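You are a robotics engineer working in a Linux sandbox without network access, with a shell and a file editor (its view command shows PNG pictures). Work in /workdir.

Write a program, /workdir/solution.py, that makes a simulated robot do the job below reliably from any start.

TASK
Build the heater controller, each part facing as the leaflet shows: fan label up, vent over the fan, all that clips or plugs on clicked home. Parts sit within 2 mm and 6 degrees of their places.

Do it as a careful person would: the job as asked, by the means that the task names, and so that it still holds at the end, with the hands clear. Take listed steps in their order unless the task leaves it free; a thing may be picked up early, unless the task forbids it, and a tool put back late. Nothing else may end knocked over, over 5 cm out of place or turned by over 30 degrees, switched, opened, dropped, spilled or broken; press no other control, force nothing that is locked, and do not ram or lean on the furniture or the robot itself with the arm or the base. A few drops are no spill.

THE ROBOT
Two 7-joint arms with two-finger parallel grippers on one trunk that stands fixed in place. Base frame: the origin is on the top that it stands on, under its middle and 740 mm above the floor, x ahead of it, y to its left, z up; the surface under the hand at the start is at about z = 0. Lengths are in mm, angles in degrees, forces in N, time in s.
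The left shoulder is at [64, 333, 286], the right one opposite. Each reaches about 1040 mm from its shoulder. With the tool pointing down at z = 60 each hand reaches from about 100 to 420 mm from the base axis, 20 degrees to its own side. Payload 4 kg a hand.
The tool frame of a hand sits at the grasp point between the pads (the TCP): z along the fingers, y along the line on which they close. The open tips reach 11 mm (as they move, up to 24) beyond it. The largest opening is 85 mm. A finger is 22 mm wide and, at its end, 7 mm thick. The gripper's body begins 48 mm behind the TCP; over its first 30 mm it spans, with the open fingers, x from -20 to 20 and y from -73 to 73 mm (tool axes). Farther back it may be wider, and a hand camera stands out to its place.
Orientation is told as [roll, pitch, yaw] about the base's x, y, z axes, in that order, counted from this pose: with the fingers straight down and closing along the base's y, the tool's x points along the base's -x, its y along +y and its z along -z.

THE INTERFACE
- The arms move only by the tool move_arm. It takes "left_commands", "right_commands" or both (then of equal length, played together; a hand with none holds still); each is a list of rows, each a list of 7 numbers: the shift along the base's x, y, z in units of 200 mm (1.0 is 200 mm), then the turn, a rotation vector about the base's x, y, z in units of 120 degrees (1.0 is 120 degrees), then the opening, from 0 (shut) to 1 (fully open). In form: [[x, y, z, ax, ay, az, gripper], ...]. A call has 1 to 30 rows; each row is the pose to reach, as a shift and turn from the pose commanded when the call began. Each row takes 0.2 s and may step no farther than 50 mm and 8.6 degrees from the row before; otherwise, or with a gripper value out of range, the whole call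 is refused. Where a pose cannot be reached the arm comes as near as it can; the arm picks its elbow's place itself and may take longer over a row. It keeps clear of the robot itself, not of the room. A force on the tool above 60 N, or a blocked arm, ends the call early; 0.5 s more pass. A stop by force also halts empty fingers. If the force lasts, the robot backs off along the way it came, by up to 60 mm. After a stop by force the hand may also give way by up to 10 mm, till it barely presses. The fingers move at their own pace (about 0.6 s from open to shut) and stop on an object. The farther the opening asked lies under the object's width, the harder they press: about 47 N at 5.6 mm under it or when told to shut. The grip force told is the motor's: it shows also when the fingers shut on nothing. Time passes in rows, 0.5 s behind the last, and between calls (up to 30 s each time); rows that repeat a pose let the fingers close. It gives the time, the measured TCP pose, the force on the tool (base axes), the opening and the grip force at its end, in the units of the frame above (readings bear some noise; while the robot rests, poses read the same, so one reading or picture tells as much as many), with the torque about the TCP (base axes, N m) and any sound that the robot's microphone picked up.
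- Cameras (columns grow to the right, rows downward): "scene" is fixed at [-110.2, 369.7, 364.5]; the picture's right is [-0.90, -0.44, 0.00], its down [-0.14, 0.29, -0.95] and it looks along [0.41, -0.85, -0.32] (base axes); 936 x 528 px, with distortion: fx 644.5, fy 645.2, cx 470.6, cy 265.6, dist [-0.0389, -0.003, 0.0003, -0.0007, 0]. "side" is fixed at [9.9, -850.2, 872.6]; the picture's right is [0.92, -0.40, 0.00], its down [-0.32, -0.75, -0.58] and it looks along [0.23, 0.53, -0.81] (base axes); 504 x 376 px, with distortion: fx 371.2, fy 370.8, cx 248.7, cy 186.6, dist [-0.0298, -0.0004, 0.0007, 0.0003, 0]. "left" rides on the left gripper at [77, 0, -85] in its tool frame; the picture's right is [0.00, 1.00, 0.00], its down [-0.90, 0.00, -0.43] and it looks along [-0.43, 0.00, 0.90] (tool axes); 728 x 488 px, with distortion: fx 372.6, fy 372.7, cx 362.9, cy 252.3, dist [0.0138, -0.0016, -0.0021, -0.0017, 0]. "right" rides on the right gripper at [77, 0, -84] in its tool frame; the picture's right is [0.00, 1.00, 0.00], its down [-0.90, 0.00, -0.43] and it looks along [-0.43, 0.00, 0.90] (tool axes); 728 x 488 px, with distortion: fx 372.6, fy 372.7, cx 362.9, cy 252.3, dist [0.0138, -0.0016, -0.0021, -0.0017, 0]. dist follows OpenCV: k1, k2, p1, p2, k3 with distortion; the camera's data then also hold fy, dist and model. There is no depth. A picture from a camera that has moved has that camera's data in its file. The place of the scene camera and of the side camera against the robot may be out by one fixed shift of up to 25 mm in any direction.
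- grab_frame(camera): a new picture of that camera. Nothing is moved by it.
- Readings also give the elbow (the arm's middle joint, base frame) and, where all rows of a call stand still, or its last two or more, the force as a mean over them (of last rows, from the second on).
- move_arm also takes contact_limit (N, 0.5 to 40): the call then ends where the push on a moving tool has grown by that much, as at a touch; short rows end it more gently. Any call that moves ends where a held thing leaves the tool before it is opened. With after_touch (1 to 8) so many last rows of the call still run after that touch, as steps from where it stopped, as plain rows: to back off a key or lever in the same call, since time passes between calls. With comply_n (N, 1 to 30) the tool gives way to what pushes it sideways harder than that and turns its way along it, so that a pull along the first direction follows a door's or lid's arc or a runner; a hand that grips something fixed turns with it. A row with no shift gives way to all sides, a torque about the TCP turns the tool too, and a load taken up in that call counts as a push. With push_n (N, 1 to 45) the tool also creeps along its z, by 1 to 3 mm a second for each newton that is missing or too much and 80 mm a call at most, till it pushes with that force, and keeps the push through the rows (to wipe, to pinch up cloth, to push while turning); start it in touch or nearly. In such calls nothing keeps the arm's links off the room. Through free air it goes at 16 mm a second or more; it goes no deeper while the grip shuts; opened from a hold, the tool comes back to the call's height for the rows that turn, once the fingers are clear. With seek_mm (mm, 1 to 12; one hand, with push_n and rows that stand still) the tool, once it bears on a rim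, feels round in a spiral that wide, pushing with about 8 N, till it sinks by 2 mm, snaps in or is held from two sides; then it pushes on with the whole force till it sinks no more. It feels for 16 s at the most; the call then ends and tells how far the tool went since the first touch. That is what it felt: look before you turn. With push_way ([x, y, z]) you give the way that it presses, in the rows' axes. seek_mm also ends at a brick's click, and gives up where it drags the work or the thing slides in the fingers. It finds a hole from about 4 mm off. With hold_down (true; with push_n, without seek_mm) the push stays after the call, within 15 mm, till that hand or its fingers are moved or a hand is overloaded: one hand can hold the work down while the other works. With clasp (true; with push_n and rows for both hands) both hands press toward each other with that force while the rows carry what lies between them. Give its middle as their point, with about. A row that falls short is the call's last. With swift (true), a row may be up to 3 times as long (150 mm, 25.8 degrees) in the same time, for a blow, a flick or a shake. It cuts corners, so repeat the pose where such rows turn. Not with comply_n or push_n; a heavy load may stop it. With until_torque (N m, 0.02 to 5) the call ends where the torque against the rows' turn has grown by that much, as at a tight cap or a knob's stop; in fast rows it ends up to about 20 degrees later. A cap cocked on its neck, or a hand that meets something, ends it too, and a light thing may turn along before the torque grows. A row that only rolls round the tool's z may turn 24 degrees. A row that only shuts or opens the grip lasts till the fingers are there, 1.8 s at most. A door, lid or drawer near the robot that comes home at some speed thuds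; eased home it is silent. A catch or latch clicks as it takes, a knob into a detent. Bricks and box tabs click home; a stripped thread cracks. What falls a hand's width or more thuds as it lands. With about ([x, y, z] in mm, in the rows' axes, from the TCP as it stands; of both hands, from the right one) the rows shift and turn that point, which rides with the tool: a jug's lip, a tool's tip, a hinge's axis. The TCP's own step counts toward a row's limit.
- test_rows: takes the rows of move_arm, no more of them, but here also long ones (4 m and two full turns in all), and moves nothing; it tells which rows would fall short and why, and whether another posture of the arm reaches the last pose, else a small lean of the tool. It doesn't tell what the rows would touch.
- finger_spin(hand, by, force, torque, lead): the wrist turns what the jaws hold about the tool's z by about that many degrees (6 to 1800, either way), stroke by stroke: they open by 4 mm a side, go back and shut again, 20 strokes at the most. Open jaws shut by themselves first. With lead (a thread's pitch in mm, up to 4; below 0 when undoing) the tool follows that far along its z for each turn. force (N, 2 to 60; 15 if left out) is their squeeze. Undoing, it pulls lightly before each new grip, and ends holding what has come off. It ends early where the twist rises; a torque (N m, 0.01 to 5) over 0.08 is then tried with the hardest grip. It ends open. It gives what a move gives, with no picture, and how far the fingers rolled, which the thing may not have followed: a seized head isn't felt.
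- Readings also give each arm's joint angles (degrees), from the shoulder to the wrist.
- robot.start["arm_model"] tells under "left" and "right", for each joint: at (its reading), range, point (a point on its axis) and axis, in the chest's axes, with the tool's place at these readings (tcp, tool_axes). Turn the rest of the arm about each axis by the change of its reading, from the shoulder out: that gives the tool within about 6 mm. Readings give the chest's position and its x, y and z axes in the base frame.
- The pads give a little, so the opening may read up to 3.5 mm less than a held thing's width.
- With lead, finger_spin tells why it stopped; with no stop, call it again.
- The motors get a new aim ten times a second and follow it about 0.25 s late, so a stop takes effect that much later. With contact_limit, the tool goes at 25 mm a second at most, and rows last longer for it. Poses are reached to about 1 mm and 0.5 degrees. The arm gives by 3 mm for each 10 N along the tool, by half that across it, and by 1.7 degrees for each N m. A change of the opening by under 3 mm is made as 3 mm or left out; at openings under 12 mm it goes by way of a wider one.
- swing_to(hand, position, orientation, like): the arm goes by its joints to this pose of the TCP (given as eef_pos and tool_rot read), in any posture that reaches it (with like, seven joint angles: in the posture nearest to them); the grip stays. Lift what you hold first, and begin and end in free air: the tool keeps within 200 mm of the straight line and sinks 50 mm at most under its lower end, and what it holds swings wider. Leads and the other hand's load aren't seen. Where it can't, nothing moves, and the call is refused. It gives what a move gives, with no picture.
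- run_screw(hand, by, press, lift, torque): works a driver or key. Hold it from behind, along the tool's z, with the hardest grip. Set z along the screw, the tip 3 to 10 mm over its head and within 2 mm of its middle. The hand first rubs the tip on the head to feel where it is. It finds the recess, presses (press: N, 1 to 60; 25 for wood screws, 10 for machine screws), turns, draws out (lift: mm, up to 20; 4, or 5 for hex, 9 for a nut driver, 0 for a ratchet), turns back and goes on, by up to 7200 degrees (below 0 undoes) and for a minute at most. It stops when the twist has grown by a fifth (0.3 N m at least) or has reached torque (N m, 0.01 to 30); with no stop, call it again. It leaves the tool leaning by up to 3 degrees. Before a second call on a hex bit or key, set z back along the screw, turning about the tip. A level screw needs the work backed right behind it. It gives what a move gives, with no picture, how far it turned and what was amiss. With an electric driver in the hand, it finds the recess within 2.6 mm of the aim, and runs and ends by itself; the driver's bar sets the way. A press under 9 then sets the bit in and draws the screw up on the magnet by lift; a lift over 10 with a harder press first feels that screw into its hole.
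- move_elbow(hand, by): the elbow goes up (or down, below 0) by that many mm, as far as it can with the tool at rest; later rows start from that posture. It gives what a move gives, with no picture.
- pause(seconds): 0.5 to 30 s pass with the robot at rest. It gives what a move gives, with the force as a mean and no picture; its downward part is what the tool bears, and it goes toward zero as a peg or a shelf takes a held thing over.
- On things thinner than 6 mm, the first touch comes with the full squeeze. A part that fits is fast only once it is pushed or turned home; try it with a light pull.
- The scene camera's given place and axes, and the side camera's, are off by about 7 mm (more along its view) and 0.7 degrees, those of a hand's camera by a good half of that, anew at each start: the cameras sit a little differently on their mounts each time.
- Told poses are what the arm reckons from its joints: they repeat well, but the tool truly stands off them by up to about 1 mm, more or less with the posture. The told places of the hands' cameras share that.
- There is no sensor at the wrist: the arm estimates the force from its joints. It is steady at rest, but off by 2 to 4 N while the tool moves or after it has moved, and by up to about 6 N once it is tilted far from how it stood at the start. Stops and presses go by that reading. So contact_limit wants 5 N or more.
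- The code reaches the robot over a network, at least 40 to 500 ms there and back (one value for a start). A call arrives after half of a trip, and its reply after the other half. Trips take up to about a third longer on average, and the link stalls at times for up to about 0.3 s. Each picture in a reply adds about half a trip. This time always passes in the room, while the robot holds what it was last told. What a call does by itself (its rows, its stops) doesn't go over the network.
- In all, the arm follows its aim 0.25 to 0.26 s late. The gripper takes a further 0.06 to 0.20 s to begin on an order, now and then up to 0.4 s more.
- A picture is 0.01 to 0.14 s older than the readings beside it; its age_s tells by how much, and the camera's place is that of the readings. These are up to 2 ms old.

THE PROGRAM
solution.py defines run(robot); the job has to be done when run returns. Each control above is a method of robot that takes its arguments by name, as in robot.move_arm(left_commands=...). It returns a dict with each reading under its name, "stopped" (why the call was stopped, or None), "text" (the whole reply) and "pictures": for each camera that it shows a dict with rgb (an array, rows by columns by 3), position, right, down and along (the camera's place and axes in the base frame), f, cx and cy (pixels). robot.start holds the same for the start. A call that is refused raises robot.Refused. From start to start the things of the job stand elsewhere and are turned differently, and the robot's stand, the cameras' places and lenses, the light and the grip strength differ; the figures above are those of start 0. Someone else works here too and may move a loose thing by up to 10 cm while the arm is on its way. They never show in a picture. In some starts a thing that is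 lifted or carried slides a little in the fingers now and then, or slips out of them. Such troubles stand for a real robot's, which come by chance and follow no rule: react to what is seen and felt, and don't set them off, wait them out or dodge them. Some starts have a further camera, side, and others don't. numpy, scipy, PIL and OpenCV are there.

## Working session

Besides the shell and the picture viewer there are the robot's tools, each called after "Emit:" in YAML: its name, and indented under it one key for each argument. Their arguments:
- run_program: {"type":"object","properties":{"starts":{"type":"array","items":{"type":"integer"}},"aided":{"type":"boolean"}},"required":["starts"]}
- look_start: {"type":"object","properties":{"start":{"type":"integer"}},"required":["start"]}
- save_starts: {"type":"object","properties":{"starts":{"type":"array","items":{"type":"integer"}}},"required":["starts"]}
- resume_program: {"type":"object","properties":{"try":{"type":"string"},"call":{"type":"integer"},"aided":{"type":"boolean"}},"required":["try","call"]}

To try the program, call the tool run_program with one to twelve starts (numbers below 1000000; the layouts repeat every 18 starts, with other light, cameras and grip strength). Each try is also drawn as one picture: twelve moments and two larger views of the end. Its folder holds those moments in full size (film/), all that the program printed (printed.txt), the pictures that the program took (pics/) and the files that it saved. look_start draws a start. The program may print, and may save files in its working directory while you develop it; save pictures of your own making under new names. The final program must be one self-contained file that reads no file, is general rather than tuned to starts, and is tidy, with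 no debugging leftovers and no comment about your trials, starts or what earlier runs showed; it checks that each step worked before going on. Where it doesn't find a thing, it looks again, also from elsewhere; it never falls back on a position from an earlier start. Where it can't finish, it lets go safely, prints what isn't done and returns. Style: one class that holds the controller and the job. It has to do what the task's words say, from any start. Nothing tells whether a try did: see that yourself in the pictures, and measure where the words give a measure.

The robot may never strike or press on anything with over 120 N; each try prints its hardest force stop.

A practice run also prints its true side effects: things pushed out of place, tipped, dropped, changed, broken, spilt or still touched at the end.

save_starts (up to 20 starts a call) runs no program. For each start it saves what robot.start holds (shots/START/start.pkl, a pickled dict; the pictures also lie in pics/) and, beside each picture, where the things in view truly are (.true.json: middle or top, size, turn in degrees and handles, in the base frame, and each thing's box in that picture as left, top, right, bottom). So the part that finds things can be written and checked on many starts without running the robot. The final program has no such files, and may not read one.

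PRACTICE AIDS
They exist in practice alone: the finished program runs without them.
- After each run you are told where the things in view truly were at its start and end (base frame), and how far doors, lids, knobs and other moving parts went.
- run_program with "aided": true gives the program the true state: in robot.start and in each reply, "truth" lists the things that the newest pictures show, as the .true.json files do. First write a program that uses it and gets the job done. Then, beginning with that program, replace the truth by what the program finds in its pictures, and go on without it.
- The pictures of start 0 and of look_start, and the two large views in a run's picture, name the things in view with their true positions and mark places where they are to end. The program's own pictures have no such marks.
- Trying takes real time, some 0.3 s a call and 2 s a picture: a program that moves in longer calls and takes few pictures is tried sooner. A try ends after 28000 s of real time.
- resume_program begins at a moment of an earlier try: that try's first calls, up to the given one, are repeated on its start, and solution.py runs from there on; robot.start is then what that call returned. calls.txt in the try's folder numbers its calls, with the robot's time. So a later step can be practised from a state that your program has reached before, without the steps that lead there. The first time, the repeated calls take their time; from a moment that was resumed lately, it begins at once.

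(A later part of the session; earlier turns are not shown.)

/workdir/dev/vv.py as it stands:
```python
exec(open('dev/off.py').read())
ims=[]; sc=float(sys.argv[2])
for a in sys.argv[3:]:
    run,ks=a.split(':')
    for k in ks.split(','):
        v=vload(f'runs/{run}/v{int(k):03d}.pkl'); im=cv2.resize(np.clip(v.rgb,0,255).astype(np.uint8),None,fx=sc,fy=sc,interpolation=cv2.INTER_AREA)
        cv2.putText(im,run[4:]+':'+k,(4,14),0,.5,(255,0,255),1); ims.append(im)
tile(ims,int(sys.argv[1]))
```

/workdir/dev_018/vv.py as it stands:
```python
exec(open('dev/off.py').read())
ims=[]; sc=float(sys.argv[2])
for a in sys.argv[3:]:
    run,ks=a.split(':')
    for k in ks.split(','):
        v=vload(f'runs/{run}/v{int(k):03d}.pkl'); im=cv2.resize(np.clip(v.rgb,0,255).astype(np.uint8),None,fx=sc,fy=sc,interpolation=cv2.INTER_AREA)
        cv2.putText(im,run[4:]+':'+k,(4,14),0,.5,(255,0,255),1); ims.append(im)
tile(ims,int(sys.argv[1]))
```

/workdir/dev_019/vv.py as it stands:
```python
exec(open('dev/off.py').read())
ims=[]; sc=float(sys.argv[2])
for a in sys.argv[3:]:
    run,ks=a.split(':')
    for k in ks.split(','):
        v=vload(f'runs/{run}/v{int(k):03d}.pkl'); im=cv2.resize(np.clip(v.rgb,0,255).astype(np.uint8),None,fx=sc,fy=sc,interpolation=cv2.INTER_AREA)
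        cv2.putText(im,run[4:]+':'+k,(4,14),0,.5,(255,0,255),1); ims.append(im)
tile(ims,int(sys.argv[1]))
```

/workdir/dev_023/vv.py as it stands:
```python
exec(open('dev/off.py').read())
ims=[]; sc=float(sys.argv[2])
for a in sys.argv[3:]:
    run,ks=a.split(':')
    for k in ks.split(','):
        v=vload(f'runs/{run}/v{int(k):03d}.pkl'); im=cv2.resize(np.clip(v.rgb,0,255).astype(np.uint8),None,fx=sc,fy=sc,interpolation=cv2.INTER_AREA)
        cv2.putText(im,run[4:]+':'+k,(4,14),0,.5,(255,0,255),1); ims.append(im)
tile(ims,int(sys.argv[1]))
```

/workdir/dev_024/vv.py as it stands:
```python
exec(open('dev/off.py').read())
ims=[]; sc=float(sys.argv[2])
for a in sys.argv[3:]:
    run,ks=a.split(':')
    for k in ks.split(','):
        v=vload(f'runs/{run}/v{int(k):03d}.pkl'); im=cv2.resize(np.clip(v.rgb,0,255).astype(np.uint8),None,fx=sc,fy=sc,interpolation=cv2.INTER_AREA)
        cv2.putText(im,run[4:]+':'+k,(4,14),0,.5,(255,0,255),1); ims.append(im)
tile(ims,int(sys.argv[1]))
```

Emit:
run_program:
  starts: [128,146,164,80,98,89,107,75,76,77,81,85]

```text
start 128: the program ran to its end; ended at 1596 s after 1046 calls; force stops 0; side effects: none; picture: runs/028_start128/film.png
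truly, at the start (base frame, mm): controller base middle [207.0, 114.0, 13.0], turned -139.0 degrees; controller board middle [400.0, 256.0, 17.0], turned -145.0 degrees; cooling fan middle [152.0, 352.0, 10.0], turned -52.0 degrees; power module middle [-8.0, -88.0, 11.0], turned 170.0 degrees; humidity sensor middle [33.0, 109.0, 12.0], turned 141.0 degrees; board spacer middle [235.0, 329.0, 5.0], turned -17.0 degrees; board spacer middle [99.0, 273.0, 5.0], turned 47.0 degrees; board spacer middle [610.0, 258.0, 5.0], turned -169.0 degrees; board spacer middle [540.0, 165.0, 5.0], turned 115.0 degrees; board clip middle [351.0, 321.0, 6.0], turned -56.0 degrees; board clip middle [95.0, 47.0, 6.0], turned 17.0 degrees; board clip middle [461.0, 215.0, 6.0], turned 69.0 degrees; board clip middle [255.0, 248.0, 6.0], turned -138.0 degrees; relay middle [456.0, 447.0, 8.0], turned 141.0 degrees; relay middle [296.0, 416.0, 8.0], turned 70.0 degrees; radio module middle [619.0, 130.0, 9.0], turned 64.0 degrees
truly, at the end (base frame, mm): controller base middle [209.0, 117.0, 13.0], turned -139.0 degrees; controller board middle [230.0, 135.0, 19.0], turned -139.0 degrees; cooling fan middle [182.0, 59.0, 15.0], turned -49.0 degrees; power module middle [-8.0, -88.0, 11.0], turned 170.0 degrees; humidity sensor middle [133.0, 90.0, 17.0], turned 41.0 degrees; board spacer middle [278.0, 149.0, 10.0], turned -32.0 degrees; board spacer middle [182.0, 121.0, 10.0], turned 121.0 degrees; board spacer middle [210.0, 90.0, 10.0], turned 141.0 degrees; board spacer middle [250.0, 180.0, 10.0], turned 130.0 degrees; board clip middle [210.0, 90.0, 23.0], turned -120.0 degrees; board clip middle [183.0, 121.0, 23.0], turned -2.0 degrees; board clip middle [278.0, 149.0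, 23.0], turned 79.0 degrees; board clip middle [251.0, 181.0, 23.0], turned -142.0 degrees; relay middle [252.0, 154.0, 28.0], turned -139.0 degrees; relay middle [237.0, 142.0, 28.0], turned 41.0 degrees; radio module middle [221.0, 127.0, 25.0], turned -139.0 degrees

start 146: the program ran to its end; ended at 1784 s after 1295 calls; force stops 0; side effects: none; picture: runs/028_start146/film.png
truly, at the start (base frame, mm): controller base middle [207.0, 114.0, 13.0], turned -139.0 degrees; controller board middle [400.0, 256.0, 17.0], turned -145.0 degrees; cooling fan middle [152.0, 352.0, 10.0], turned -52.0 degrees; power module middle [-8.0, -88.0, 11.0], turned 170.0 degrees; humidity sensor middle [33.0, 109.0, 12.0], turned 141.0 degrees; board spacer middle [235.0, 329.0, 5.0], turned -17.0 degrees; board spacer middle [99.0, 273.0, 5.0], turned 47.0 degrees; board spacer middle [610.0, 258.0, 5.0], turned -169.0 degrees; board spacer middle [540.0, 165.0, 5.0], turned 115.0 degrees; board clip middle [351.0, 321.0, 6.0], turned -56.0 degrees; board clip middle [95.0, 47.0, 6.0], turned 17.0 degrees; board clip middle [461.0, 215.0, 6.0], turned 69.0 degrees; board clip middle [255.0, 248.0, 6.0], turned -138.0 degrees; relay middle [456.0, 447.0, 8.0], turned 141.0 degrees; relay middle [296.0, 416.0, 8.0], turned 70.0 degrees; radio module middle [619.0, 130.0, 9.0], turned 64.0 degrees
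truly, at the end (base frame, mm): controller base middle [209.0, 115.0, 13.0], turned -138.0 degrees; controller board middle [230.0, 134.0, 19.0], turned -138.0 degrees; cooling fan middle [183.0, 56.0, 15.0], turned -48.0 degrees; power module middle [154.0, 105.0, 16.0], turned -138.0 degrees; humidity sensor middle [133.0, 87.0, 17.0], turned -138.0 degrees; board spacer middle [278.0, 148.0, 10.0], turned -35.0 degrees; board spacer middle [182.0, 119.0, 10.0], turned 16.0 degrees; board spacer middle [210.0, 88.0, 10.0], turned 142.0 degrees; board spacer middle [250.0, 179.0, 10.0], turned 127.0 degrees; board clip middle [210.0, 88.0, 23.0], turned -119.0 degrees; board clip middle [182.0, 119.0, 23.0], turned -1.0 degrees; board clip middle [277.0, 147.0, 23.0], turned 80.0 degrees; board clip middle [250.0, 179.0, 23.0], turned -142.0 degrees; relay middle [237.0, 140.0, 28.0], turned 41.0 degrees; relay middle [252.0, 153.0, 28.0], turned -138.0 degrees; radio module middle [221.0, 126.0, 25.0], turned -139.0 degrees

start 164: the program ran to its end; ended at 1468 s after 1200 calls; force stops 0; side effects: none; picture: runs/028_start164/film.png
truly, at the start (base frame, mm): controller base middle [207.0, 114.0, 13.0], turned -139.0 degrees; controller board middle [400.0, 256.0, 17.0], turned -145.0 degrees; cooling fan middle [152.0, 352.0, 10.0], turned -52.0 degrees; power module middle [-8.0, -88.0, 11.0], turned 170.0 degrees; humidity sensor middle [33.0, 109.0, 12.0], turned 141.0 degrees; board spacer middle [235.0, 329.0, 5.0], turned -17.0 degrees; board spacer middle [99.0, 273.0, 5.0], turned 47.0 degrees; board spacer middle [610.0, 258.0, 5.0], turned -169.0 degrees; board spacer middle [540.0, 165.0, 5.0], turned 115.0 degrees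; board clip middle [351.0, 321.0, 6.0], turned -56.0 degrees; board clip middle [95.0, 47.0, 6.0], turned 17.0 degrees; board clip middle [461.0, 215.0, 6.0], turned 69.0 degrees; board clip middle [255.0, 248.0, 6.0], turned -138.0 degrees; relay middle [456.0, 447.0, 8.0], turned 141.0 degrees; relay middle [296.0, 416.0, 8.0], turned 70.0 degrees; radio module middle [619.0, 130.0, 9.0], turned 64.0 degrees
truly, at the end (base frame, mm): controller base middle [208.0, 115.0, 13.0], turned -139.0 degrees; controller board middle [229.0, 134.0, 19.0], turned -139.0 degrees; cooling fan middle [181.0, 57.0, 15.0], turned -49.0 degrees; power module middle [-8.0, -88.0, 11.0], turned 170.0 degrees; humidity sensor middle [132.0, 88.0, 17.0], turned -139.0 degrees; board spacer middle [276.0, 147.0, 10.0], turned -36.0 degrees; board spacer middle [181.0, 120.0, 10.0], turned 14.0 degrees; board spacer middle [208.0, 88.0, 10.0], turned 142.0 degrees; board spacer middle [249.0, 178.0, 10.0], turned 123.0 degrees; board clip middle [209.0, 88.0, 23.0], turned -90.0 degrees; board clip middle [181.0, 120.0, 23.0], turned -23.0 degrees; board clip middle [277.0, 147.0, 23.0], turned 79.0 degrees; board clip middle [249.0, 179.0, 23.0], turned -143.0 degrees; relay middle [236.0, 140.0, 28.0], turned 41.0 degrees; relay middle [251.0, 153.0, 28.0], turned -139.0 degrees; radio module middle [220.0, 126.0, 25.0], turned -139.0 degrees

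start 80: the program ran to its end; ended at 1167 s after 930 calls; force stops 0; side effects: none; picture: runs/028_start80/film.png
truly, at the start (base frame, mm): controller base middle [328.0, 135.0, 13.0], turned -134.0 degrees; controller board middle [477.0, 230.0, 17.0], turned -135.0 degrees; cooling fan middle [107.0, 86.0, 10.0], turned 98.0 degrees; power module middle [167.0, 142.0, 11.0], turned -151.0 degrees; humidity sensor middle [154.0, 208.0, 12.0], turned 147.0 degrees; board spacer middle [562.0, 334.0, 5.0], turned 11.0 degrees; board spacer middle [561.0, 404.0, 5.0], turned 75.0 degrees; board spacer middle [365.0, 390.0, 5.0], turned 68.0 degrees; board spacer middle [193.0, 301.0, 5.0], turned 88.0 degrees; board clip middle [499.0, 394.0, 6.0], turned 53.0 degrees; board clip middle [375.0, 355.0, 6.0], turned -146.0 degrees; board clip middle [492.0, 517.0, 6.0], turned 158.0 degrees; board clip middle [445.0, 342.0, 6.0], turned 158.0 degrees; relay middle [223.0, 392.0, 8.0], turned -132.0 degrees; relay middle [430.0, 276.0, 8.0], turned 143.0 degrees; radio module middle [197.0, 240.0, 9.0], turned -84.0 degrees
truly, at the end (base frame, mm): controller base middle [330.0, 136.0, 13.0], turned -136.0 degrees; controller board middle [350.0, 156.0, 19.0], turned -136.0 degrees; cooling fan middle [306.0, 76.0, 15.0], turned 44.0 degrees; power module middle [276.0, 124.0, 16.0], turned -136.0 degrees; humidity sensor middle [256.0, 105.0, 17.0], turned -136.0 degrees; board spacer middle [304.0, 139.0, 10.0], turned -21.0 degrees; board spacer middle [368.0, 202.0, 10.0], turned 40.0 degrees; board spacer middle [333.0, 109.0, 10.0], turned 23.0 degrees; board spacer middle [397.0, 172.0, 10.0], turned 56.0 degrees; board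 clip middle [368.0, 202.0, 23.0], turned 22.0 degrees; board clip middle [397.0, 172.0, 23.0], turned -177.0 degrees; board clip middle [303.0, 139.0, 23.0], turned 97.0 degrees; board clip middle [333.0, 109.0, 23.0], turned 113.0 degrees; relay middle [371.0, 176.0, 28.0], turned -135.0 degrees; relay middle [357.0, 162.0, 28.0], turned -135.0 degrees; radio module middle [342.0, 148.0, 25.0], turned -136.0 degrees

start 98: the program ran to its end; ended at 1311 s after 972 calls; force stops 0; side effects: none; picture: runs/028_start98/film.png
truly, at the start (base frame, mm): controller base middle [328.0, 135.0, 13.0], turned -134.0 degrees; controller board middle [477.0, 230.0, 17.0], turned -135.0 degrees; cooling fan middle [107.0, 86.0, 10.0], turned 98.0 degrees; power module middle [167.0, 142.0, 11.0], turned -151.0 degrees; humidity sensor middle [154.0, 208.0, 12.0], turned 147.0 degrees; board spacer middle [562.0, 334.0, 5.0], turned 11.0 degrees; board spacer middle [561.0, 404.0, 5.0], turned 75.0 degrees; board spacer middle [365.0, 390.0, 5.0], turned 68.0 degrees; board spacer middle [193.0, 301.0, 5.0], turned 88.0 degrees; board clip middle [499.0, 394.0, 6.0], turned 53.0 degrees; board clip middle [375.0, 355.0, 6.0], turned -146.0 degrees; board clip middle [492.0, 517.0, 6.0], turned 158.0 degrees; board clip middle [445.0, 342.0, 6.0], turned 158.0 degrees; relay middle [223.0, 392.0, 8.0], turned -132.0 degrees; relay middle [430.0, 276.0, 8.0], turned 143.0 degrees; radio module middle [197.0, 240.0, 9.0], turned -84.0 degrees
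truly, at the end (base frame, mm): controller base middle [328.0, 136.0, 13.0], turned -134.0 degrees; controller board middle [347.0, 157.0, 19.0], turned -134.0 degrees; cooling fan middle [306.0, 76.0, 15.0], turned 47.0 degrees; power module middle [274.0, 123.0, 16.0], turned -133.0 degrees; humidity sensor middle [255.0, 102.0, 17.0], turned -133.0 degrees; board spacer middle [301.0, 138.0, 10.0], turned -18.0 degrees; board spacer middle [363.0, 204.0, 10.0], turned 59.0 degrees; board spacer middle [331.0, 109.0, 10.0], turned 25.0 degrees; board spacer middle [393.0, 175.0, 10.0], turned 80.0 degrees; board clip middle [363.0, 204.0, 23.0], turned 24.0 degrees; board clip middle [393.0, 175.0, 23.0], turned -175.0 degrees; board clip middle [301.0, 138.0, 23.0], turned 99.0 degrees; board clip middle [331.0, 109.0, 23.0], turned 115.0 degrees; relay middle [367.0, 178.0, 28.0], turned -133.0 degrees; relay middle [353.0, 163.0, 28.0], turned -134.0 degrees; radio module middle [338.0, 148.0, 25.0], turned -134.0 degrees

start 89: the program ran to its end; ended at 1525 s after 1033 calls; force stops 0; side effects: none; picture: runs/028_start89/film.png
truly, at the start (base frame, mm): controller base middle [308.0, 131.0, 13.0], turned -135.0 degrees; controller board middle [461.0, 224.0, 17.0], turned -142.0 degrees; cooling fan middle [97.0, 90.0, 10.0], turned -70.0 degrees; power module middle [106.0, -7.0, 11.0], turned 49.0 degrees; humidity sensor middle [142.0, 271.0, 12.0], turned 37.0 degrees; board spacer middle [596.0, 391.0, 5.0], turned -14.0 degrees; board spacer middle [440.0, 300.0, 5.0], turned -83.0 degrees; board spacer middle [385.0, 322.0, 5.0], turned -141.0 degrees; board spacer middle [486.0, 474.0, 5.0], turned -21.0 degrees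; board clip middle [417.0, 357.0, 6.0], turned -97.0 degrees; board clip middle [345.0, 7.0, 6.0], turned 67.0 degrees; board clip middle [175.0, 129.0, 6.0], turned 17.0 degrees; board clip middle [631.0, 162.0, 6.0], turned 114.0 degrees; relay middle [633.0, 241.0, 8.0], turned 26.0 degrees; relay middle [454.0, 79.0, 8.0], turned -55.0 degrees; radio module middle [310.0, 335.0, 9.0], turned 80.0 degrees
truly, at the end (base frame, mm): controller base middle [311.0, 135.0, 13.0], turned -135.0 degrees; controller board middle [331.0, 154.0, 19.0], turned -135.0 degrees; cooling fan middle [287.0, 75.0, 15.0], turned -135.0 degrees; humidity sensor middle [236.0, 104.0, 17.0], turned 44.0 degrees; board spacer middle [378.0, 171.0, 10.0], turned -45.0 degrees; board spacer middle [348.0, 201.0, 10.0], turned -100.0 degrees; board spacer middle [314.0, 108.0, 10.0], turned -166.0 degrees; board spacer middle [284.0, 137.0, 10.0], turned -98.0 degrees; board clip middle [377.0, 171.0, 23.0], turned -128.0 degrees; board clip middle [348.0, 201.0, 23.0], turned 81.0 degrees; board clip middle [313.0, 108.0, 23.0], turned 2.0 degrees; board clip middle [284.0, 138.0, 23.0], turned 68.0 degrees; relay middle [352.0, 175.0, 28.0], turned -135.0 degrees; relay middle [338.0, 161.0, 28.0], turned -135.0 degrees; radio module middle [323.0, 146.0, 25.0], turned -135.0 degrees; terminal plug middle [310.0, 133.0, 26.0], turned -136.0 degrees

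start 107: the program ran to its end; ended at 1580 s after 1138 calls; force stops 0; side effects: none; picture: runs/028_start107/film.png
truly, at the start (base frame, mm): controller base middle [308.0, 131.0, 13.0], turned -135.0 degrees; controller board middle [461.0, 224.0, 17.0], turned -142.0 degrees; cooling fan middle [97.0, 90.0, 10.0], turned -70.0 degrees; power module middle [106.0, -7.0, 11.0], turned 49.0 degrees; humidity sensor middle [142.0, 271.0, 12.0], turned 37.0 degrees; board spacer middle [596.0, 391.0, 5.0], turned -14.0 degrees; board spacer middle [440.0, 300.0, 5.0], turned -83.0 degrees; board spacer middle [385.0, 322.0, 5.0], turned -141.0 degrees; board spacer middle [486.0, 474.0, 5.0], turned -21.0 degrees; board clip middle [417.0, 357.0, 6.0], turned -97.0 degrees; board clip middle [345.0, 7.0, 6.0], turned 67.0 degrees; board clip middle [175.0, 129.0, 6.0], turned 17.0 degrees; board clip middle [631.0, 162.0, 6.0], turned 114.0 degrees; relay middle [633.0, 241.0, 8.0], turned 26.0 degrees; relay middle [454.0, 79.0, 8.0], turned -55.0 degrees; radio module middle [310.0, 335.0, 9.0], turned 80.0 degrees
truly, at the end (base frame, mm): controller base middle [28.0, 212.0, 13.0], turned -8.0 degrees; controller board middle [1.0, 216.0, 19.0], turned -8.0 degrees; cooling fan middle [90.0, 229.0, 15.0], turned -8.0 degrees; power module middle [65.0, 177.0, 20.0], turned 171.0 degrees; humidity sensor middle [94.0, 171.0, 18.0], turned -176.0 degrees; board spacer middle [-47.0, 201.0, 10.0], turned 57.0 degrees; board spacer middle [48.0, 231.0, 10.0], turned 3.0 degrees; board spacer middle [42.0, 188.0, 10.0], turned -46.0 degrees; board spacer middle [-41.0, 243.0, 10.0], turned 86.0 degrees; board clip middle [-41.0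, 243.0, 23.0], turned 0.0 degrees; board clip middle [-47.0, 201.0, 23.0], turned 178.0 degrees; board clip middle [48.0, 230.0, 23.0], turned 128.0 degrees; board clip middle [42.0, 189.0, 23.0], turned -164.0 degrees; relay middle [-28.0, 220.0, 28.0], turned -8.0 degrees; relay middle [-8.0, 217.0, 28.0], turned -8.0 degrees; radio module middle [13.0, 214.0, 25.0], turned -8.0 degrees

start 75: the program ran to its end; ended at 1266 s after 897 calls; force stops 0; side effects: none; picture: runs/028_start75/film.png
truly, at the start (base frame, mm): controller base middle [179.0, 121.0, 13.0], turned 61.0 degrees; controller board middle [433.0, 204.0, 17.0], turned -94.0 degrees; cooling fan middle [357.0, 65.0, 10.0], turned -6.0 degrees; power module middle [116.0, -32.0, 11.0], turned 95.0 degrees; humidity sensor middle [175.0, -85.0, 12.0], turned 167.0 degrees; board spacer middle [248.0, 258.0, 5.0], turned 135.0 degrees; board spacer middle [213.0, 482.0, 5.0], turned 81.0 degrees; board spacer middle [469.0, 344.0, 5.0], turned -28.0 degrees; board spacer middle [313.0, 200.0, 5.0], turned -43.0 degrees; board clip middle [461.0, 400.0, 6.0], turned -39.0 degrees; board clip middle [218.0, -22.0, 6.0], turned -73.0 degrees; board clip middle [493.0, 89.0, 6.0], turned 113.0 degrees; board clip middle [404.0, 372.0, 6.0], turned -87.0 degrees; relay middle [218.0, 360.0, 8.0], turned -115.0 degrees; relay middle [440.0, -42.0, 8.0], turned 70.0 degrees; radio module middle [280.0, 305.0, 9.0], turned -164.0 degrees
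truly, at the end (base frame, mm): controller base middle [180.0, 120.0, 13.0], turned 62.0 degrees; controller board middle [166.0, 95.0, 19.0], turned 63.0 degrees; cooling fan middle [184.0, 184.0, 15.0], turned 62.0 degrees; power module middle [228.0, 147.0, 16.0], turned 63.0 degrees; humidity sensor middle [241.0, 172.0, 17.0], turned -117.0 degrees; board spacer middle [165.0, 45.0, 10.0], turned 131.0 degrees; board spacer middle [169.0, 145.0, 10.0], turned -48.0 degrees; board spacer middle [206.0, 125.0, 10.0], turned -89.0 degrees; board spacer middle [127.0, 65.0, 10.0], turned -30.0 degrees; board clip middle [127.0, 65.0, 23.0], turned -127.0 degrees; board clip middle [169.0, 144.0, 23.0], turned -55.0 degrees; board clip middle [206.0, 125.0, 23.0], turned 130.0 degrees; board clip middle [164.0, 45.0, 23.0], turned -160.0 degrees; relay middle [153.0, 69.0, 28.0], turned 61.0 degrees; relay middle [162.0, 87.0, 28.0], turned 62.0 degrees; radio module middle [172.0, 106.0, 25.0], turned 62.0 degrees

start 76: the program ran to its end; ended at 1283 s after 982 calls; force stops 0; side effects: none; picture: runs/028_start76/film.png
truly, at the start (base frame, mm): controller base middle [325.0, -290.0, 13.0], turned -90.0 degrees; controller board middle [409.0, -103.0, 17.0], turned -96.0 degrees; cooling fan middle [102.0, -437.0, 10.0], turned -139.0 degrees; power module middle [205.0, -382.0, 11.0], turned -151.0 degrees; humidity sensor middle [158.0, -604.0, 12.0], turned 48.0 degrees; board spacer middle [272.0, -148.0, 5.0], turned -145.0 degrees; board spacer middle [392.0, -10.0, 5.0], turned 122.0 degrees; board spacer middle [10.0, -82.0, 5.0], turned 51.0 degrees; board spacer middle [429.0, -19.0, 5.0], turned 151.0 degrees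; board clip middle [353.0, 13.0, 6.0], turned -111.0 degrees; board clip middle [126.0, -218.0, 6.0], turned 142.0 degrees; board clip middle [514.0, -4.0, 6.0], turned -70.0 degrees; board clip middle [550.0, 20.0, 6.0], turned -87.0 degrees; relay middle [216.0, -93.0, 8.0], turned -134.0 degrees; relay middle [180.0, -297.0, 8.0], turned 100.0 degrees; radio module middle [473.0, -107.0, 9.0], turned 8.0 degrees
truly, at the end (base frame, mm): controller base middle [328.0, -293.0, 13.0], turned -90.0 degrees; controller board middle [329.0, -264.0, 19.0], turned -90.0 degrees; power module middle [299.0, -340.0, 16.0], turned -89.0 degrees; board spacer middle [307.0, -219.0, 10.0], turned -148.0 degrees; board spacer middle [349.0, -219.0, 10.0], turned 114.0 degrees; board spacer middle [350.0, -309.0, 10.0], turned 122.0 degrees; board clip middle [349.0, -219.0, 23.0], turned -126.0 degrees; board clip middle [308.0, -310.0, 23.0], turned 156.0 degrees; board clip middle [307.0, -220.0, 23.0], turned -100.0 degrees; board clip middle [350.0, -309.0, 23.0], turned -118.0 degrees; relay middle [328.0, -235.0, 28.0], turned -88.0 degrees; relay middle [328.0, -255.0, 28.0], turned -90.0 degrees; radio module middle [329.0, -276.0, 25.0], turned -89.0 degrees; terminal plug middle [329.0, -295.0, 27.0], turned 90.0 degrees; controller hood middle [328.0, -293.0, 32.0], turned -90.0 degrees; display module middle [328.0, -293.0, 57.0], turned -89.0 degrees

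start 77: the program ran to its end; ended at 407 s after 243 calls; force stops 0; side effects: none; picture: runs/028_start77/film.png
truly, at the start (base frame, mm): controller base middle [353.0, -479.0, 13.0], turned -85.0 degrees; controller board middle [279.0, -267.0, 17.0], turned -92.0 degrees; cooling fan middle [136.0, -440.0, 10.0], turned 76.0 degrees; power module middle [204.0, -483.0, 11.0], turned 112.0 degrees; humidity sensor middle [120.0, -712.0, 12.0], turned 67.0 degrees; board spacer middle [341.0, -76.0, 5.0], turned 69.0 degrees; board spacer middle [336.0, -159.0, 5.0], turned -44.0 degrees; board spacer middle [448.0, -227.0, 5.0], turned 107.0 degrees; board spacer middle [484.0, -483.0, 5.0], turned 92.0 degrees; board clip middle [228.0, -536.0, 6.0], turned 13.0 degrees; board clip middle [170.0, -186.0, 6.0], turned -87.0 degrees; board clip middle [377.0, -276.0, 6.0], turned -74.0 degrees; board clip middle [171.0, -294.0, 6.0], turned 174.0 degrees; relay middle [188.0, -544.0, 8.0], turned 25.0 degrees; relay middle [409.0, -606.0, 8.0], turned -159.0 degrees; radio module middle [386.0, -329.0, 9.0], turned 176.0 degrees
truly, at the end (base frame, mm): controller base middle [352.0, -477.0, 13.0], turned -86.0 degrees; controller board middle [279.0, -267.0, 17.0], turned -92.0 degrees; cooling fan middle [136.0, -440.0, 10.0], turned 76.0 degrees; power module middle [204.0, -483.0, 11.0], turned 112.0 degrees; humidity sensor middle [120.0, -712.0, 12.0], turned 67.0 degrees; board spacer middle [341.0, -76.0, 5.0], turned 69.0 degrees; board spacer middle [315.0, -410.0, 11.0], turned -29.0 degrees; board spacer middle [368.0, -403.0, 10.0], turned 84.0 degrees; board spacer middle [484.0, -483.0, 5.0], turned 92.0 degrees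; board clip middle [228.0, -536.0, 6.0], turned 13.0 degrees; board clip middle [170.0, -186.0, 6.0], turned -87.0 degrees; board clip middle [377.0, -276.0, 6.0], turned -74.0 degrees; board clip middle [171.0, -294.0, 6.0], turned 174.0 degrees; relay middle [188.0, -544.0, 8.0], turned 25.0 degrees; relay middle [409.0, -606.0, 8.0], turned -159.0 degrees; radio module middle [386.0, -329.0, 9.0], turned 176.0 degrees

start 81: the program ran to its end; ended at 1627 s after 1019 calls; force stops 0; side effects: none; picture: runs/028_start81/film.png
truly, at the start (base frame, mm): controller base middle [285.0, -441.0, 13.0], turned -84.0 degrees; controller board middle [373.0, -189.0, 17.0], turned -98.0 degrees; cooling fan middle [94.0, -495.0, 10.0], turned 57.0 degrees; power module middle [126.0, -619.0, 11.0], turned -73.0 degrees; humidity sensor middle [422.0, -614.0, 12.0], turned -96.0 degrees; board spacer middle [447.0, -211.0, 5.0], turned 140.0 degrees; board spacer middle [172.0, -220.0, 5.0], turned -162.0 degrees; board spacer middle [167.0, -441.0, 5.0], turned -95.0 degrees; board spacer middle [282.0, -250.0, 5.0], turned -77.0 degrees; board clip middle [174.0, -514.0, 6.0], turned 130.0 degrees; board clip middle [253.0, 8.0, 6.0], turned -128.0 degrees; board clip middle [185.0, -401.0, 6.0], turned 145.0 degrees; board clip middle [448.0, -141.0, 6.0], turned 125.0 degrees; relay middle [400.0, -325.0, 8.0], turned 4.0 degrees; relay middle [106.0, -141.0, 8.0], turned 67.0 degrees; radio module middle [182.0, -176.0, 9.0], turned 74.0 degrees
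truly, at the end (base frame, mm): controller base middle [284.0, -441.0, 13.0], turned -84.0 degrees; controller board middle [282.0, -413.0, 19.0], turned -84.0 degrees; humidity sensor middle [261.0, -518.0, 17.0], turned -85.0 degrees; board spacer middle [307.0, -456.0, 10.0], turned 69.0 degrees; board spacer middle [256.0, -370.0, 10.0], turned -157.0 degrees; board spacer middle [265.0, -460.0, 10.0], turned -133.0 degrees; board spacer middle [298.0, -366.0, 10.0], turned -116.0 degrees; board clip middle [298.0, -366.0, 23.0], turned 163.0 degrees; board clip middle [265.0, -460.0, 23.0], turned 90.0 degrees; board clip middle [307.0, -456.0, 23.0], turned 84.0 degrees; relay middle [280.0, -384.0, 28.0], turned -85.0 degrees; relay middle [282.0, -404.0, 29.0], turned 96.0 degrees; radio module middle [283.0, -425.0, 25.0], turned -85.0 degrees; terminal plug middle [285.0, -443.0, 27.0], turned -85.0 degrees; controller hood middle [284.0, -441.0, 32.0], turned -84.0 degrees; display module middle [284.0, -441.0, 58.0], turned -84.0 degrees

start 85: the program ran to its end; ended at 1738 s after 1148 calls; force stops 0; side effects: none; picture: runs/028_start85/film.png
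truly, at the start (base frame, mm): controller base middle [235.0, -422.0, 13.0], turned -93.0 degrees; controller board middle [340.0, -231.0, 17.0], turned -90.0 degrees; cooling fan middle [6.0, -551.0, 10.0], turned -135.0 degrees; power module middle [181.0, -635.0, 11.0], turned 40.0 degrees; humidity sensor middle [301.0, -548.0, 12.0], turned -24.0 degrees; board spacer middle [61.0, -570.0, 5.0], turned -94.0 degrees; board spacer middle [316.0, -100.0, 5.0], turned -112.0 degrees; board spacer middle [276.0, -98.0, 5.0], turned 166.0 degrees; board spacer middle [378.0, -407.0, 5.0], turned -171.0 degrees; board clip middle [418.0, -380.0, 6.0], turned 155.0 degrees; board clip middle [97.0, 21.0, 6.0], turned -89.0 degrees; board clip middle [272.0, -298.0, 6.0], turned -10.0 degrees; board clip middle [377.0, -78.0, 6.0], turned -89.0 degrees; relay middle [196.0, -248.0, 8.0], turned 26.0 degrees; relay middle [402.0, -170.0, 8.0], turned -78.0 degrees; radio module middle [265.0, -229.0, 9.0], turned 68.0 degrees
truly, at the end (base frame, mm): controller base middle [236.0, -427.0, 13.0], turned -94.0 degrees; controller board middle [239.0, -398.0, 19.0], turned -94.0 degrees; cooling fan middle [258.0, -488.0, 15.0], turned -94.0 degrees; power module middle [203.0, -471.0, 16.0], turned 86.0 degrees; humidity sensor middle [201.0, -499.0, 17.0], turned -94.0 degrees; board spacer middle [214.0, -442.0, 10.0], turned -80.0 degrees; board spacer middle [263.0, -356.0, 10.0], turned -132.0 degrees; board spacer middle [220.0, -352.0, 10.0], turned 150.0 degrees; board spacer middle [256.0, -446.0, 10.0], turned 166.0 degrees; board clip middle [256.0, -445.0, 23.0], turned -104.0 degrees; board clip middle [214.0, -442.0, 23.0], turned -63.0 degrees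; board clip middle [262.0, -355.0, 23.0], turned -15.0 degrees; board clip middle [220.0, -352.0, 23.0], turned -108.0 degrees; relay middle [240.0, -390.0, 29.0], turned 86.0 degrees; relay middle [241.0, -370.0, 28.0], turned -94.0 degrees; radio module middle [238.0, -410.0, 25.0], turned -94.0 degrees
```

```bash
cd /workdir && python3 dev/sum.py 028 1000
```

```text
start75  spa. spa. spa. spa. boa. cli! cli! cli! cli! rel>.! rel>.>.! rad! plu>.! fanU. sen.. pow. hoo.! dis.! kno! kno! END t 1265.7 real 2199 calls 897
start76  spa. spa. spa. spa. boa. cli! cli! cli! cli.! rel>.! rel>.! rad! plu>.>.! fan. sen.[T:is not in its seat][N:sensor 0.64][I:sensor 0.57]. pow. hoo.! dis! kno.! kno! END t 1283.2 real 2016 calls 982
start77  spa. spa.[T:is no longer in fingers][N:spacer 0.56][I:spacer 0.65]UU[I:spacer 0.72][T:there is no way to take there]UU[I:spacer 0.71][T:there is no way to take there]UU[I:spacer 0.71][T:there is no way to take there]UU[I:spacer 0.70][T:there is no way to take there]UU[I:spacer 0.73][T:there is no way to take there] RuntimeError: the spacer: there is no way to take it there END t 407.0 real 796 calls 243
start80  spa. spa. spa. spa. boa. cli! cli.! cli! cli! rel>..! rel>..! rad.! plu>.! fan. sen. pow. hoo! dis! kno! kno! END t 1166.7 real 2340 calls 930
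start81  spa. spa. spa. spa[N:spacer 0.72][I:spacer 0.61]. boa[DROP][N:board 0.59][I:board 0.50]. cli! cli! cli! cli! rel>.>..! relU>.>.[T:has slid in fingers].[I:relay 0.66].! rad! plu>.! fanU. sen. pow. hoo.! dis! kno! kno! END t 1626.5 real 2130 calls 1019
start85  spa. spa. spa. spa. boa. cli.! cli! cli! cli..! rel>>..! rel>.>..! rad.! plu>.>.! fanU. sen. pow. hoo[T:has slid in fingers].[I:hood 0.73].! dis.! kno.! kno! END t 1737.7 real 2741 calls 1148
start89  spa[N:spacer 0.66][I:spacer 0.60]. spa. spa. spa. boa. cli! cli! cli.! cli! rel>.U! rel>[W120].[W90].! rad..! plu>.! fan. sen. pow>.. hoo! dis.! kno! kno! END t 1524.8 real 2740 calls 1033
start98  spa. spa. spa. spa. boa. cli! cli! cli! cli! rel>.! rel>..! rad.! plu>[T:fingers did not close on it][N:plug 0.68][I:plug 0.60]>.! fan. sen. pow. hoo.! dis.! kno! kno! END t 1310.6 real 2540 calls 972
start107  spa. spa. spa. spa. boa. cli! cli.! cli! cli! rel>.U! rel>.! rad.! plu>.! fan. sen. pow>.. hoo.! dis! kno![T:base was not where had been].[I:knob 0.84]! kno.! END t 1580.0 real 3190 calls 1138
start128  spa. spa. spa. spa. boa. cli.! cli! cli! cli! rel>.! rel>..! rad! plu>.>.[N:plug 0.32][I:plug 0.59]! fan>.. sen. pow>.UU[I:power 0.68][T:there is no way to take there]UU[I:power 0.72][T:there is no way to take there]UU[I:power 0.72][T:there is no way to take there]UU[I:power 0.68][T:there is no way to take there]UU[I:power 0.70][T:there is no way to take there] RuntimeError: the power: there is no way to take it there END t 1596.1 real 2437 calls 1046
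start146  spa. spa. spa. spa>.[short][T:right arm fell short]U. boa. cli! cli! cli! cli! rel>.! rel>.! rad.! plu>.>..! fan>.. sen. pow>.>[N:power 0.54][I:power 0.60]>.. hoo.! dis[DROP][N:display 0.79][I:display 0.71]! kno! kno! END t 1783.7 real 2451 calls 1295
start164  spa. spa. spa. spa>.[short][T:right arm fell short]U. boa. cli.! cli! cli! cli[T:fingers did not close on it][N:clip 0.82][I:clip 0.72]..! rel>..! rel>..! rad..! plu>.>[W117].! fan>.. sen. pow>.UU[I:power 0.64][T:there is no way to take there]{x3}UU[I:power 0.63][T:there is no way to take there]UU[I:power 0.63][T:there is no way to take there] RuntimeError: the power: there is no way to take it there END t 1467.9 real 2411 calls 1200
```

```bash
cd /workdir && awk '/^== knob/{n++} n>=1' runs/028_start107/log.txt | grep -v "^   elbow" | cut -c1-250 | head -60
```

```text
== knob #894 t=1238.6 real=2168
 PLAN #895 knob right dir=330 tilt=0 cost=0.1 direct spin -225 [357. 259.  28.] -> [330. 196.  78.]
  v76 refit knob s=0.85 d [0.69 0.15 0.  ] 0.0 z 0.05
  v77 held knob slide=-0.6 q=0.39 gap 20.1
  v77 refit assembly s=0.72 d [0.53 0.06 0.14] -0.08 z 0.68
  v77 refit hood s=0.59 d [-0.01  0.05  0.  ] 0.0 z 5.68
  push [0.17 0.18] 7.3:-1 7.1:2 7.1:6 7.0:10(-2,-5) 7.0:12(-2,-4) 7.0:15(-2,-6) 6.9:18(-2,-5) | left [ 0.07 -0.12  5.88] [ 1. -1. -3.] snap
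  v78 held knob slide=-0.4 q=0.31 gap 20.1
  v78 refit assembly s=0.40 d [ 4.67 -3.52 -0.49] 0.47 z 0.19
  v79 refit assembly s=0.13 d [-5.72  6.23 -4.19] 5.96 z -3.52
  v80 refit assembly s=0.18 d [ 9.33  8.32 -2.03] -7.77 z -1.35
  v81 refit assembly s=0.07 d [ 9.62  6.69 -0.7 ] 14.44 z -0.02
  v82 refit assembly s=0.01 d [1.28 2.31 0.92] -5.07 z 1.6
  v83 refit assembly s=0.00 d [ 3.19 -4.49  0.01] 0.1 z 0.69
  v84 refit assembly s=0.00 d [0.97 0.23 0.4 ] 0.55 z 1.07
  v85 refit assembly s=0.03 d [ 4.74  8.18 -2.35] -4.13 z -1.67
  v86 refit assembly s=0.01 d [4.21 1.35 0.05] 1.15 z 0.72
  v87 refit assembly s=0.00 d [ -1.48 -12.73  -0.05] 4.01 z 0.63
  v88 refit assembly s=0.00 d [-4.6  -2.89  1.03] 3.58 z 1.71
   #1004 t=1403.3 {} [-54.5, 232.3, 279.8] F [1.6, -0.4, -1.1] gap 20.1 STOP: None pop, thud, thud 
  v89 refit assembly s=0.00 d [-1.89  1.15  0.4 ] 1.02 z 1.08
  TROUBLE the base was not where it had been
  v90 staged knob slide=0.6 q=0.12 gap 20.1
  push 5.0:0 5.0:4 5.0:10 | left [-0.33 -0.41  5.  ] [-1. -1.  2.] 
  v93 INSPECT knob 0.84 views 3 [181. 150.   0.] up [ 0. -0.  1.] was [0. 0. 1.]
 PLAN #1037 knob right dir=150 tilt=0 cost=0.6 direct spin -135 [181. 150.  28.] -> [-37. 190.  77.]
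  v94 refit knob s=0.85 d [0.29 0.02 0.  ] 0.0 z 0.05
  v95 held knob slide=-0.1 q=0.41 gap 20.1
  v95 refit assembly s=0.76 d [-0.3   0.65  0.75] 0.06 z 0.75
  v95 refit hood s=0.76 d [-0.01  0.06  0.  ] -0.02 z 5.75
  push [ 0.34 -0.  ] 8.0:-0 6.1:-1 3.6:-1 1.1:2 0.9:6 0.9:10(-0,-4) 0.8:13 0.7:17(-0,-4) -0.2:18(0,-5)<snap> | left [ 0.04  0.1  -0.1 ] [-1.  0. -1.] 
  v96 refit assembly s=0.81 d [-0.02  0.01 -0.01] -0.09 z 0.74
  v96 seated knob q=0.79 a=0.96 [-0.08  0.29  0.  ] 0.0
== knob #1074 t=1495.6 real=2997
 PLAN #1075 knob right dir=30 tilt=0 cost=0.3 direct spin 60 [518. 118.  28.] -> [ 85. 174.  78.]
  v97 refit knob s=0.89 d [ 0.42 -0.61  0.  ] 0.0 z 0.05
  v98 held knob slide=-0.9 q=0.36 gap 20.1
  v98 refit assembly s=0.80 d [ 0.2  -0.27 -0.13] -0.06 z 0.61
  v98 refit hood s=0.71 d [-0.03 -0.18  0.  ] 0.14 z 5.61
  push [-0.5  0.8] 8.3:-2 7.0:0 6.8:5 6.8:9 6.8:13(-0,-4) 6.8:16(0,-4) 6.7:19(-1,-4) | left [-0.7   0.3   6.84] [-0.  0. -1.] 
  v99 held knob slide=-0.2 q=0.38 gap 20.1
  v99 refit assembly s=0.79 d [0.07 0.14 0.37] 0.1 z 0.98
  v99 refit hood s=0.70 d [-0.04  0.01  0.  ] -0.14 z 5.98
  push [ 0.3  -0.09] 8.2:-1 6.5:0 3.0:-0 0.5:0 0.3:5 0.2:8 0.2:12 0.1:16(-2,-5) 0.1:19(-1,-5) -0.0:23(-2,-6) -0.9:27(-0,-5)<snap> | left [-1.    0.21 -0.83] [1. 2. 2.] 
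  v100 refit assembly s=0.81 d [-0.19 -0.26 -0.12] 0.01 z 0.86
  v100 seated knob q=0.81 a=0.96 [-0.4   0.12  0.  ] 0.0
END t 1580.0 real 3190 calls 1138
```

View /workdir/runs/028_start107/film.png

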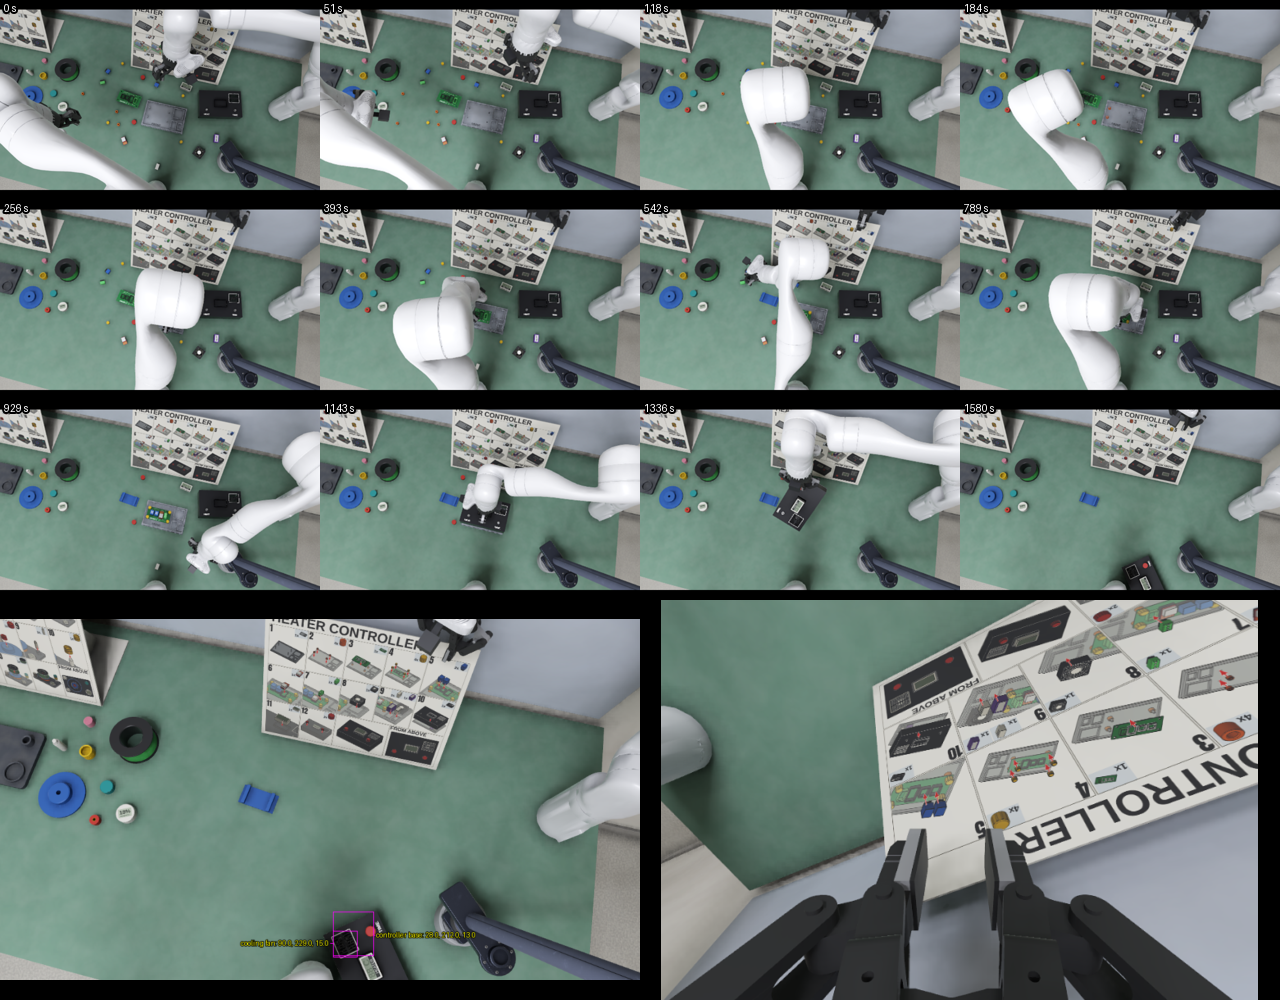

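```bash
cd /workdir && awk '/^== spacer/{n++} n>=2' runs/028_start77/log.txt | grep -v "^   elbow" | cut -c1-250 | head -24; ls runs/028_start77 | grep '^o0[12]' | tr '\n' ' '
```

```text
== spacer #76 t=131.5 real=574
 PLAN #77 spacer right dir=240 tilt=0 cost=0.6 direct spin 30 [ 335. -159.   28.] -> [ 326. -408.   33.]
  v16 refit spacer s=0.73 d [0.79 0.63 0.  ] 0.0 z 0.05
  v17 held spacer slide=0.4 q=0.54 gap 12.0
  v17 refit assembly s=0.76 d [ 0.08  0.34 -0.17] 0.04 z 0.24
  push [-0.16 -0.29] 19.6:1 17.7:3 14.6:0 6.8:0 6.9:22 | left [0.24 0.01 6.91] [ 1. -1.  0.] 
  TROUBLE it is no longer in the fingers
  v19 NOTICED spacer 0.56 [ 327. -417.   26.] up [ 0.8 -0.6 -0.1]
  v22 INSPECT spacer 0.65 views 3 [ 317. -406.   11.] up [ 1.   -0.    0.03] was [ 0.8 -0.6 -0.1]
  UNTWIST left [-70.3, 25.7, 29.7, 90.9, -13.6, 67.1, -76.9] [-88.0, 16.1, 3.0, 79.5, -0.9, 84.4, 1.0]
  UNTWIST right [-76.9, 25.0, 20.1, 90.2, -9.5, 66.7, 99.1] [-87.9, 16.1, 3.4, 79.5, -1.0, 84.4, 1.0]
  v25 INSPECT spacer 0.72 views 3 [ 317. -406.   11.] up [1. 0. 0.] was [ 1. -0.  0.]
  TROUBLE there is no way to take it there
  UNTWIST left [-89.2, 24.2, 1.5, 90.1, -0.7, 65.6, 0.9] [-88.0, 16.0, 3.0, 79.6, -0.8, 84.3, 1.0]
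  UNTWIST right [-71.5, 25.4, 27.5, 90.9, -12.2, 66.7, -64.2] [-89.1, 16.1, 1.5, 79.5, -0.4, 84.4, 0.4]
  v28 INSPECT spacer 0.71 views 3 [ 317. -406.   11.] up [ 1. -0.  0.] was [1. 0. 0.]
  TROUBLE there is no way to take it there
  UNTWIST left [-89.4, 24.2, 1.2, 90.2, -0.6, 65.6, 0.7] [-88.2, 16.0, 2.6, 79.6, -0.7, 84.3, 0.9]
  UNTWIST right [-72.0, 25.5, 26.9, 90.6, -12.4, 66.9, -65.0] [-89.5, 16.2, 0.9, 79.3, -0.2, 84.7, 0.2]
  v31 INSPECT spacer 0.71 views 3 [ 312. -415.   11.] up [ 1.  0. -0.] was [ 1. -0.  0.]
  TROUBLE there is no way to take it there
  UNTWIST left [-89.3, 24.3, 1.3, 90.0, -0.6, 65.7, 0.8] [-88.2, 16.0, 2.7, 79.7, -0.8, 84.2, 1.0]
  UNTWIST right [-71.6, 25.7, 27.4, 90.4, -12.4, 67.4, -64.2] [-87.9, 16.0, 3.0, 79.7, -0.7, 84.2, 0.9]
  v34 INSPECT spacer 0.70 views 3 [ 317. -406.   11.] up [ 1. -0.  0.] was [ 1.  0. -0.]
o013_spacer.png o014_assembly.png o014_held.png o015_assembly.png o015_seated.png o016_spacer.png o017_assembly.png o017_held.png o019_noticed.png o020_insp.png o021_insp.png o022_insp.png o023_insp.png o024_insp.png o025_insp.png o026_insp.png o027_insp.png o028_insp.png o029_insp.png 
```

```bash
cd /workdir && grep -n "== spacer #76" -A22 runs/028_start77/log.txt | grep "#" | cut -c1-200; python3 dev/vv.py 3 0.7 028_start77:17,18,19,20,21,22
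```

```text
16:== spacer #76 t=131.5 real=574
17- PLAN #77 spacer right dir=240 tilt=0 cost=0.6 direct spin 30 [ 335. -159.   28.] -> [ 326. -408.   33.]
```

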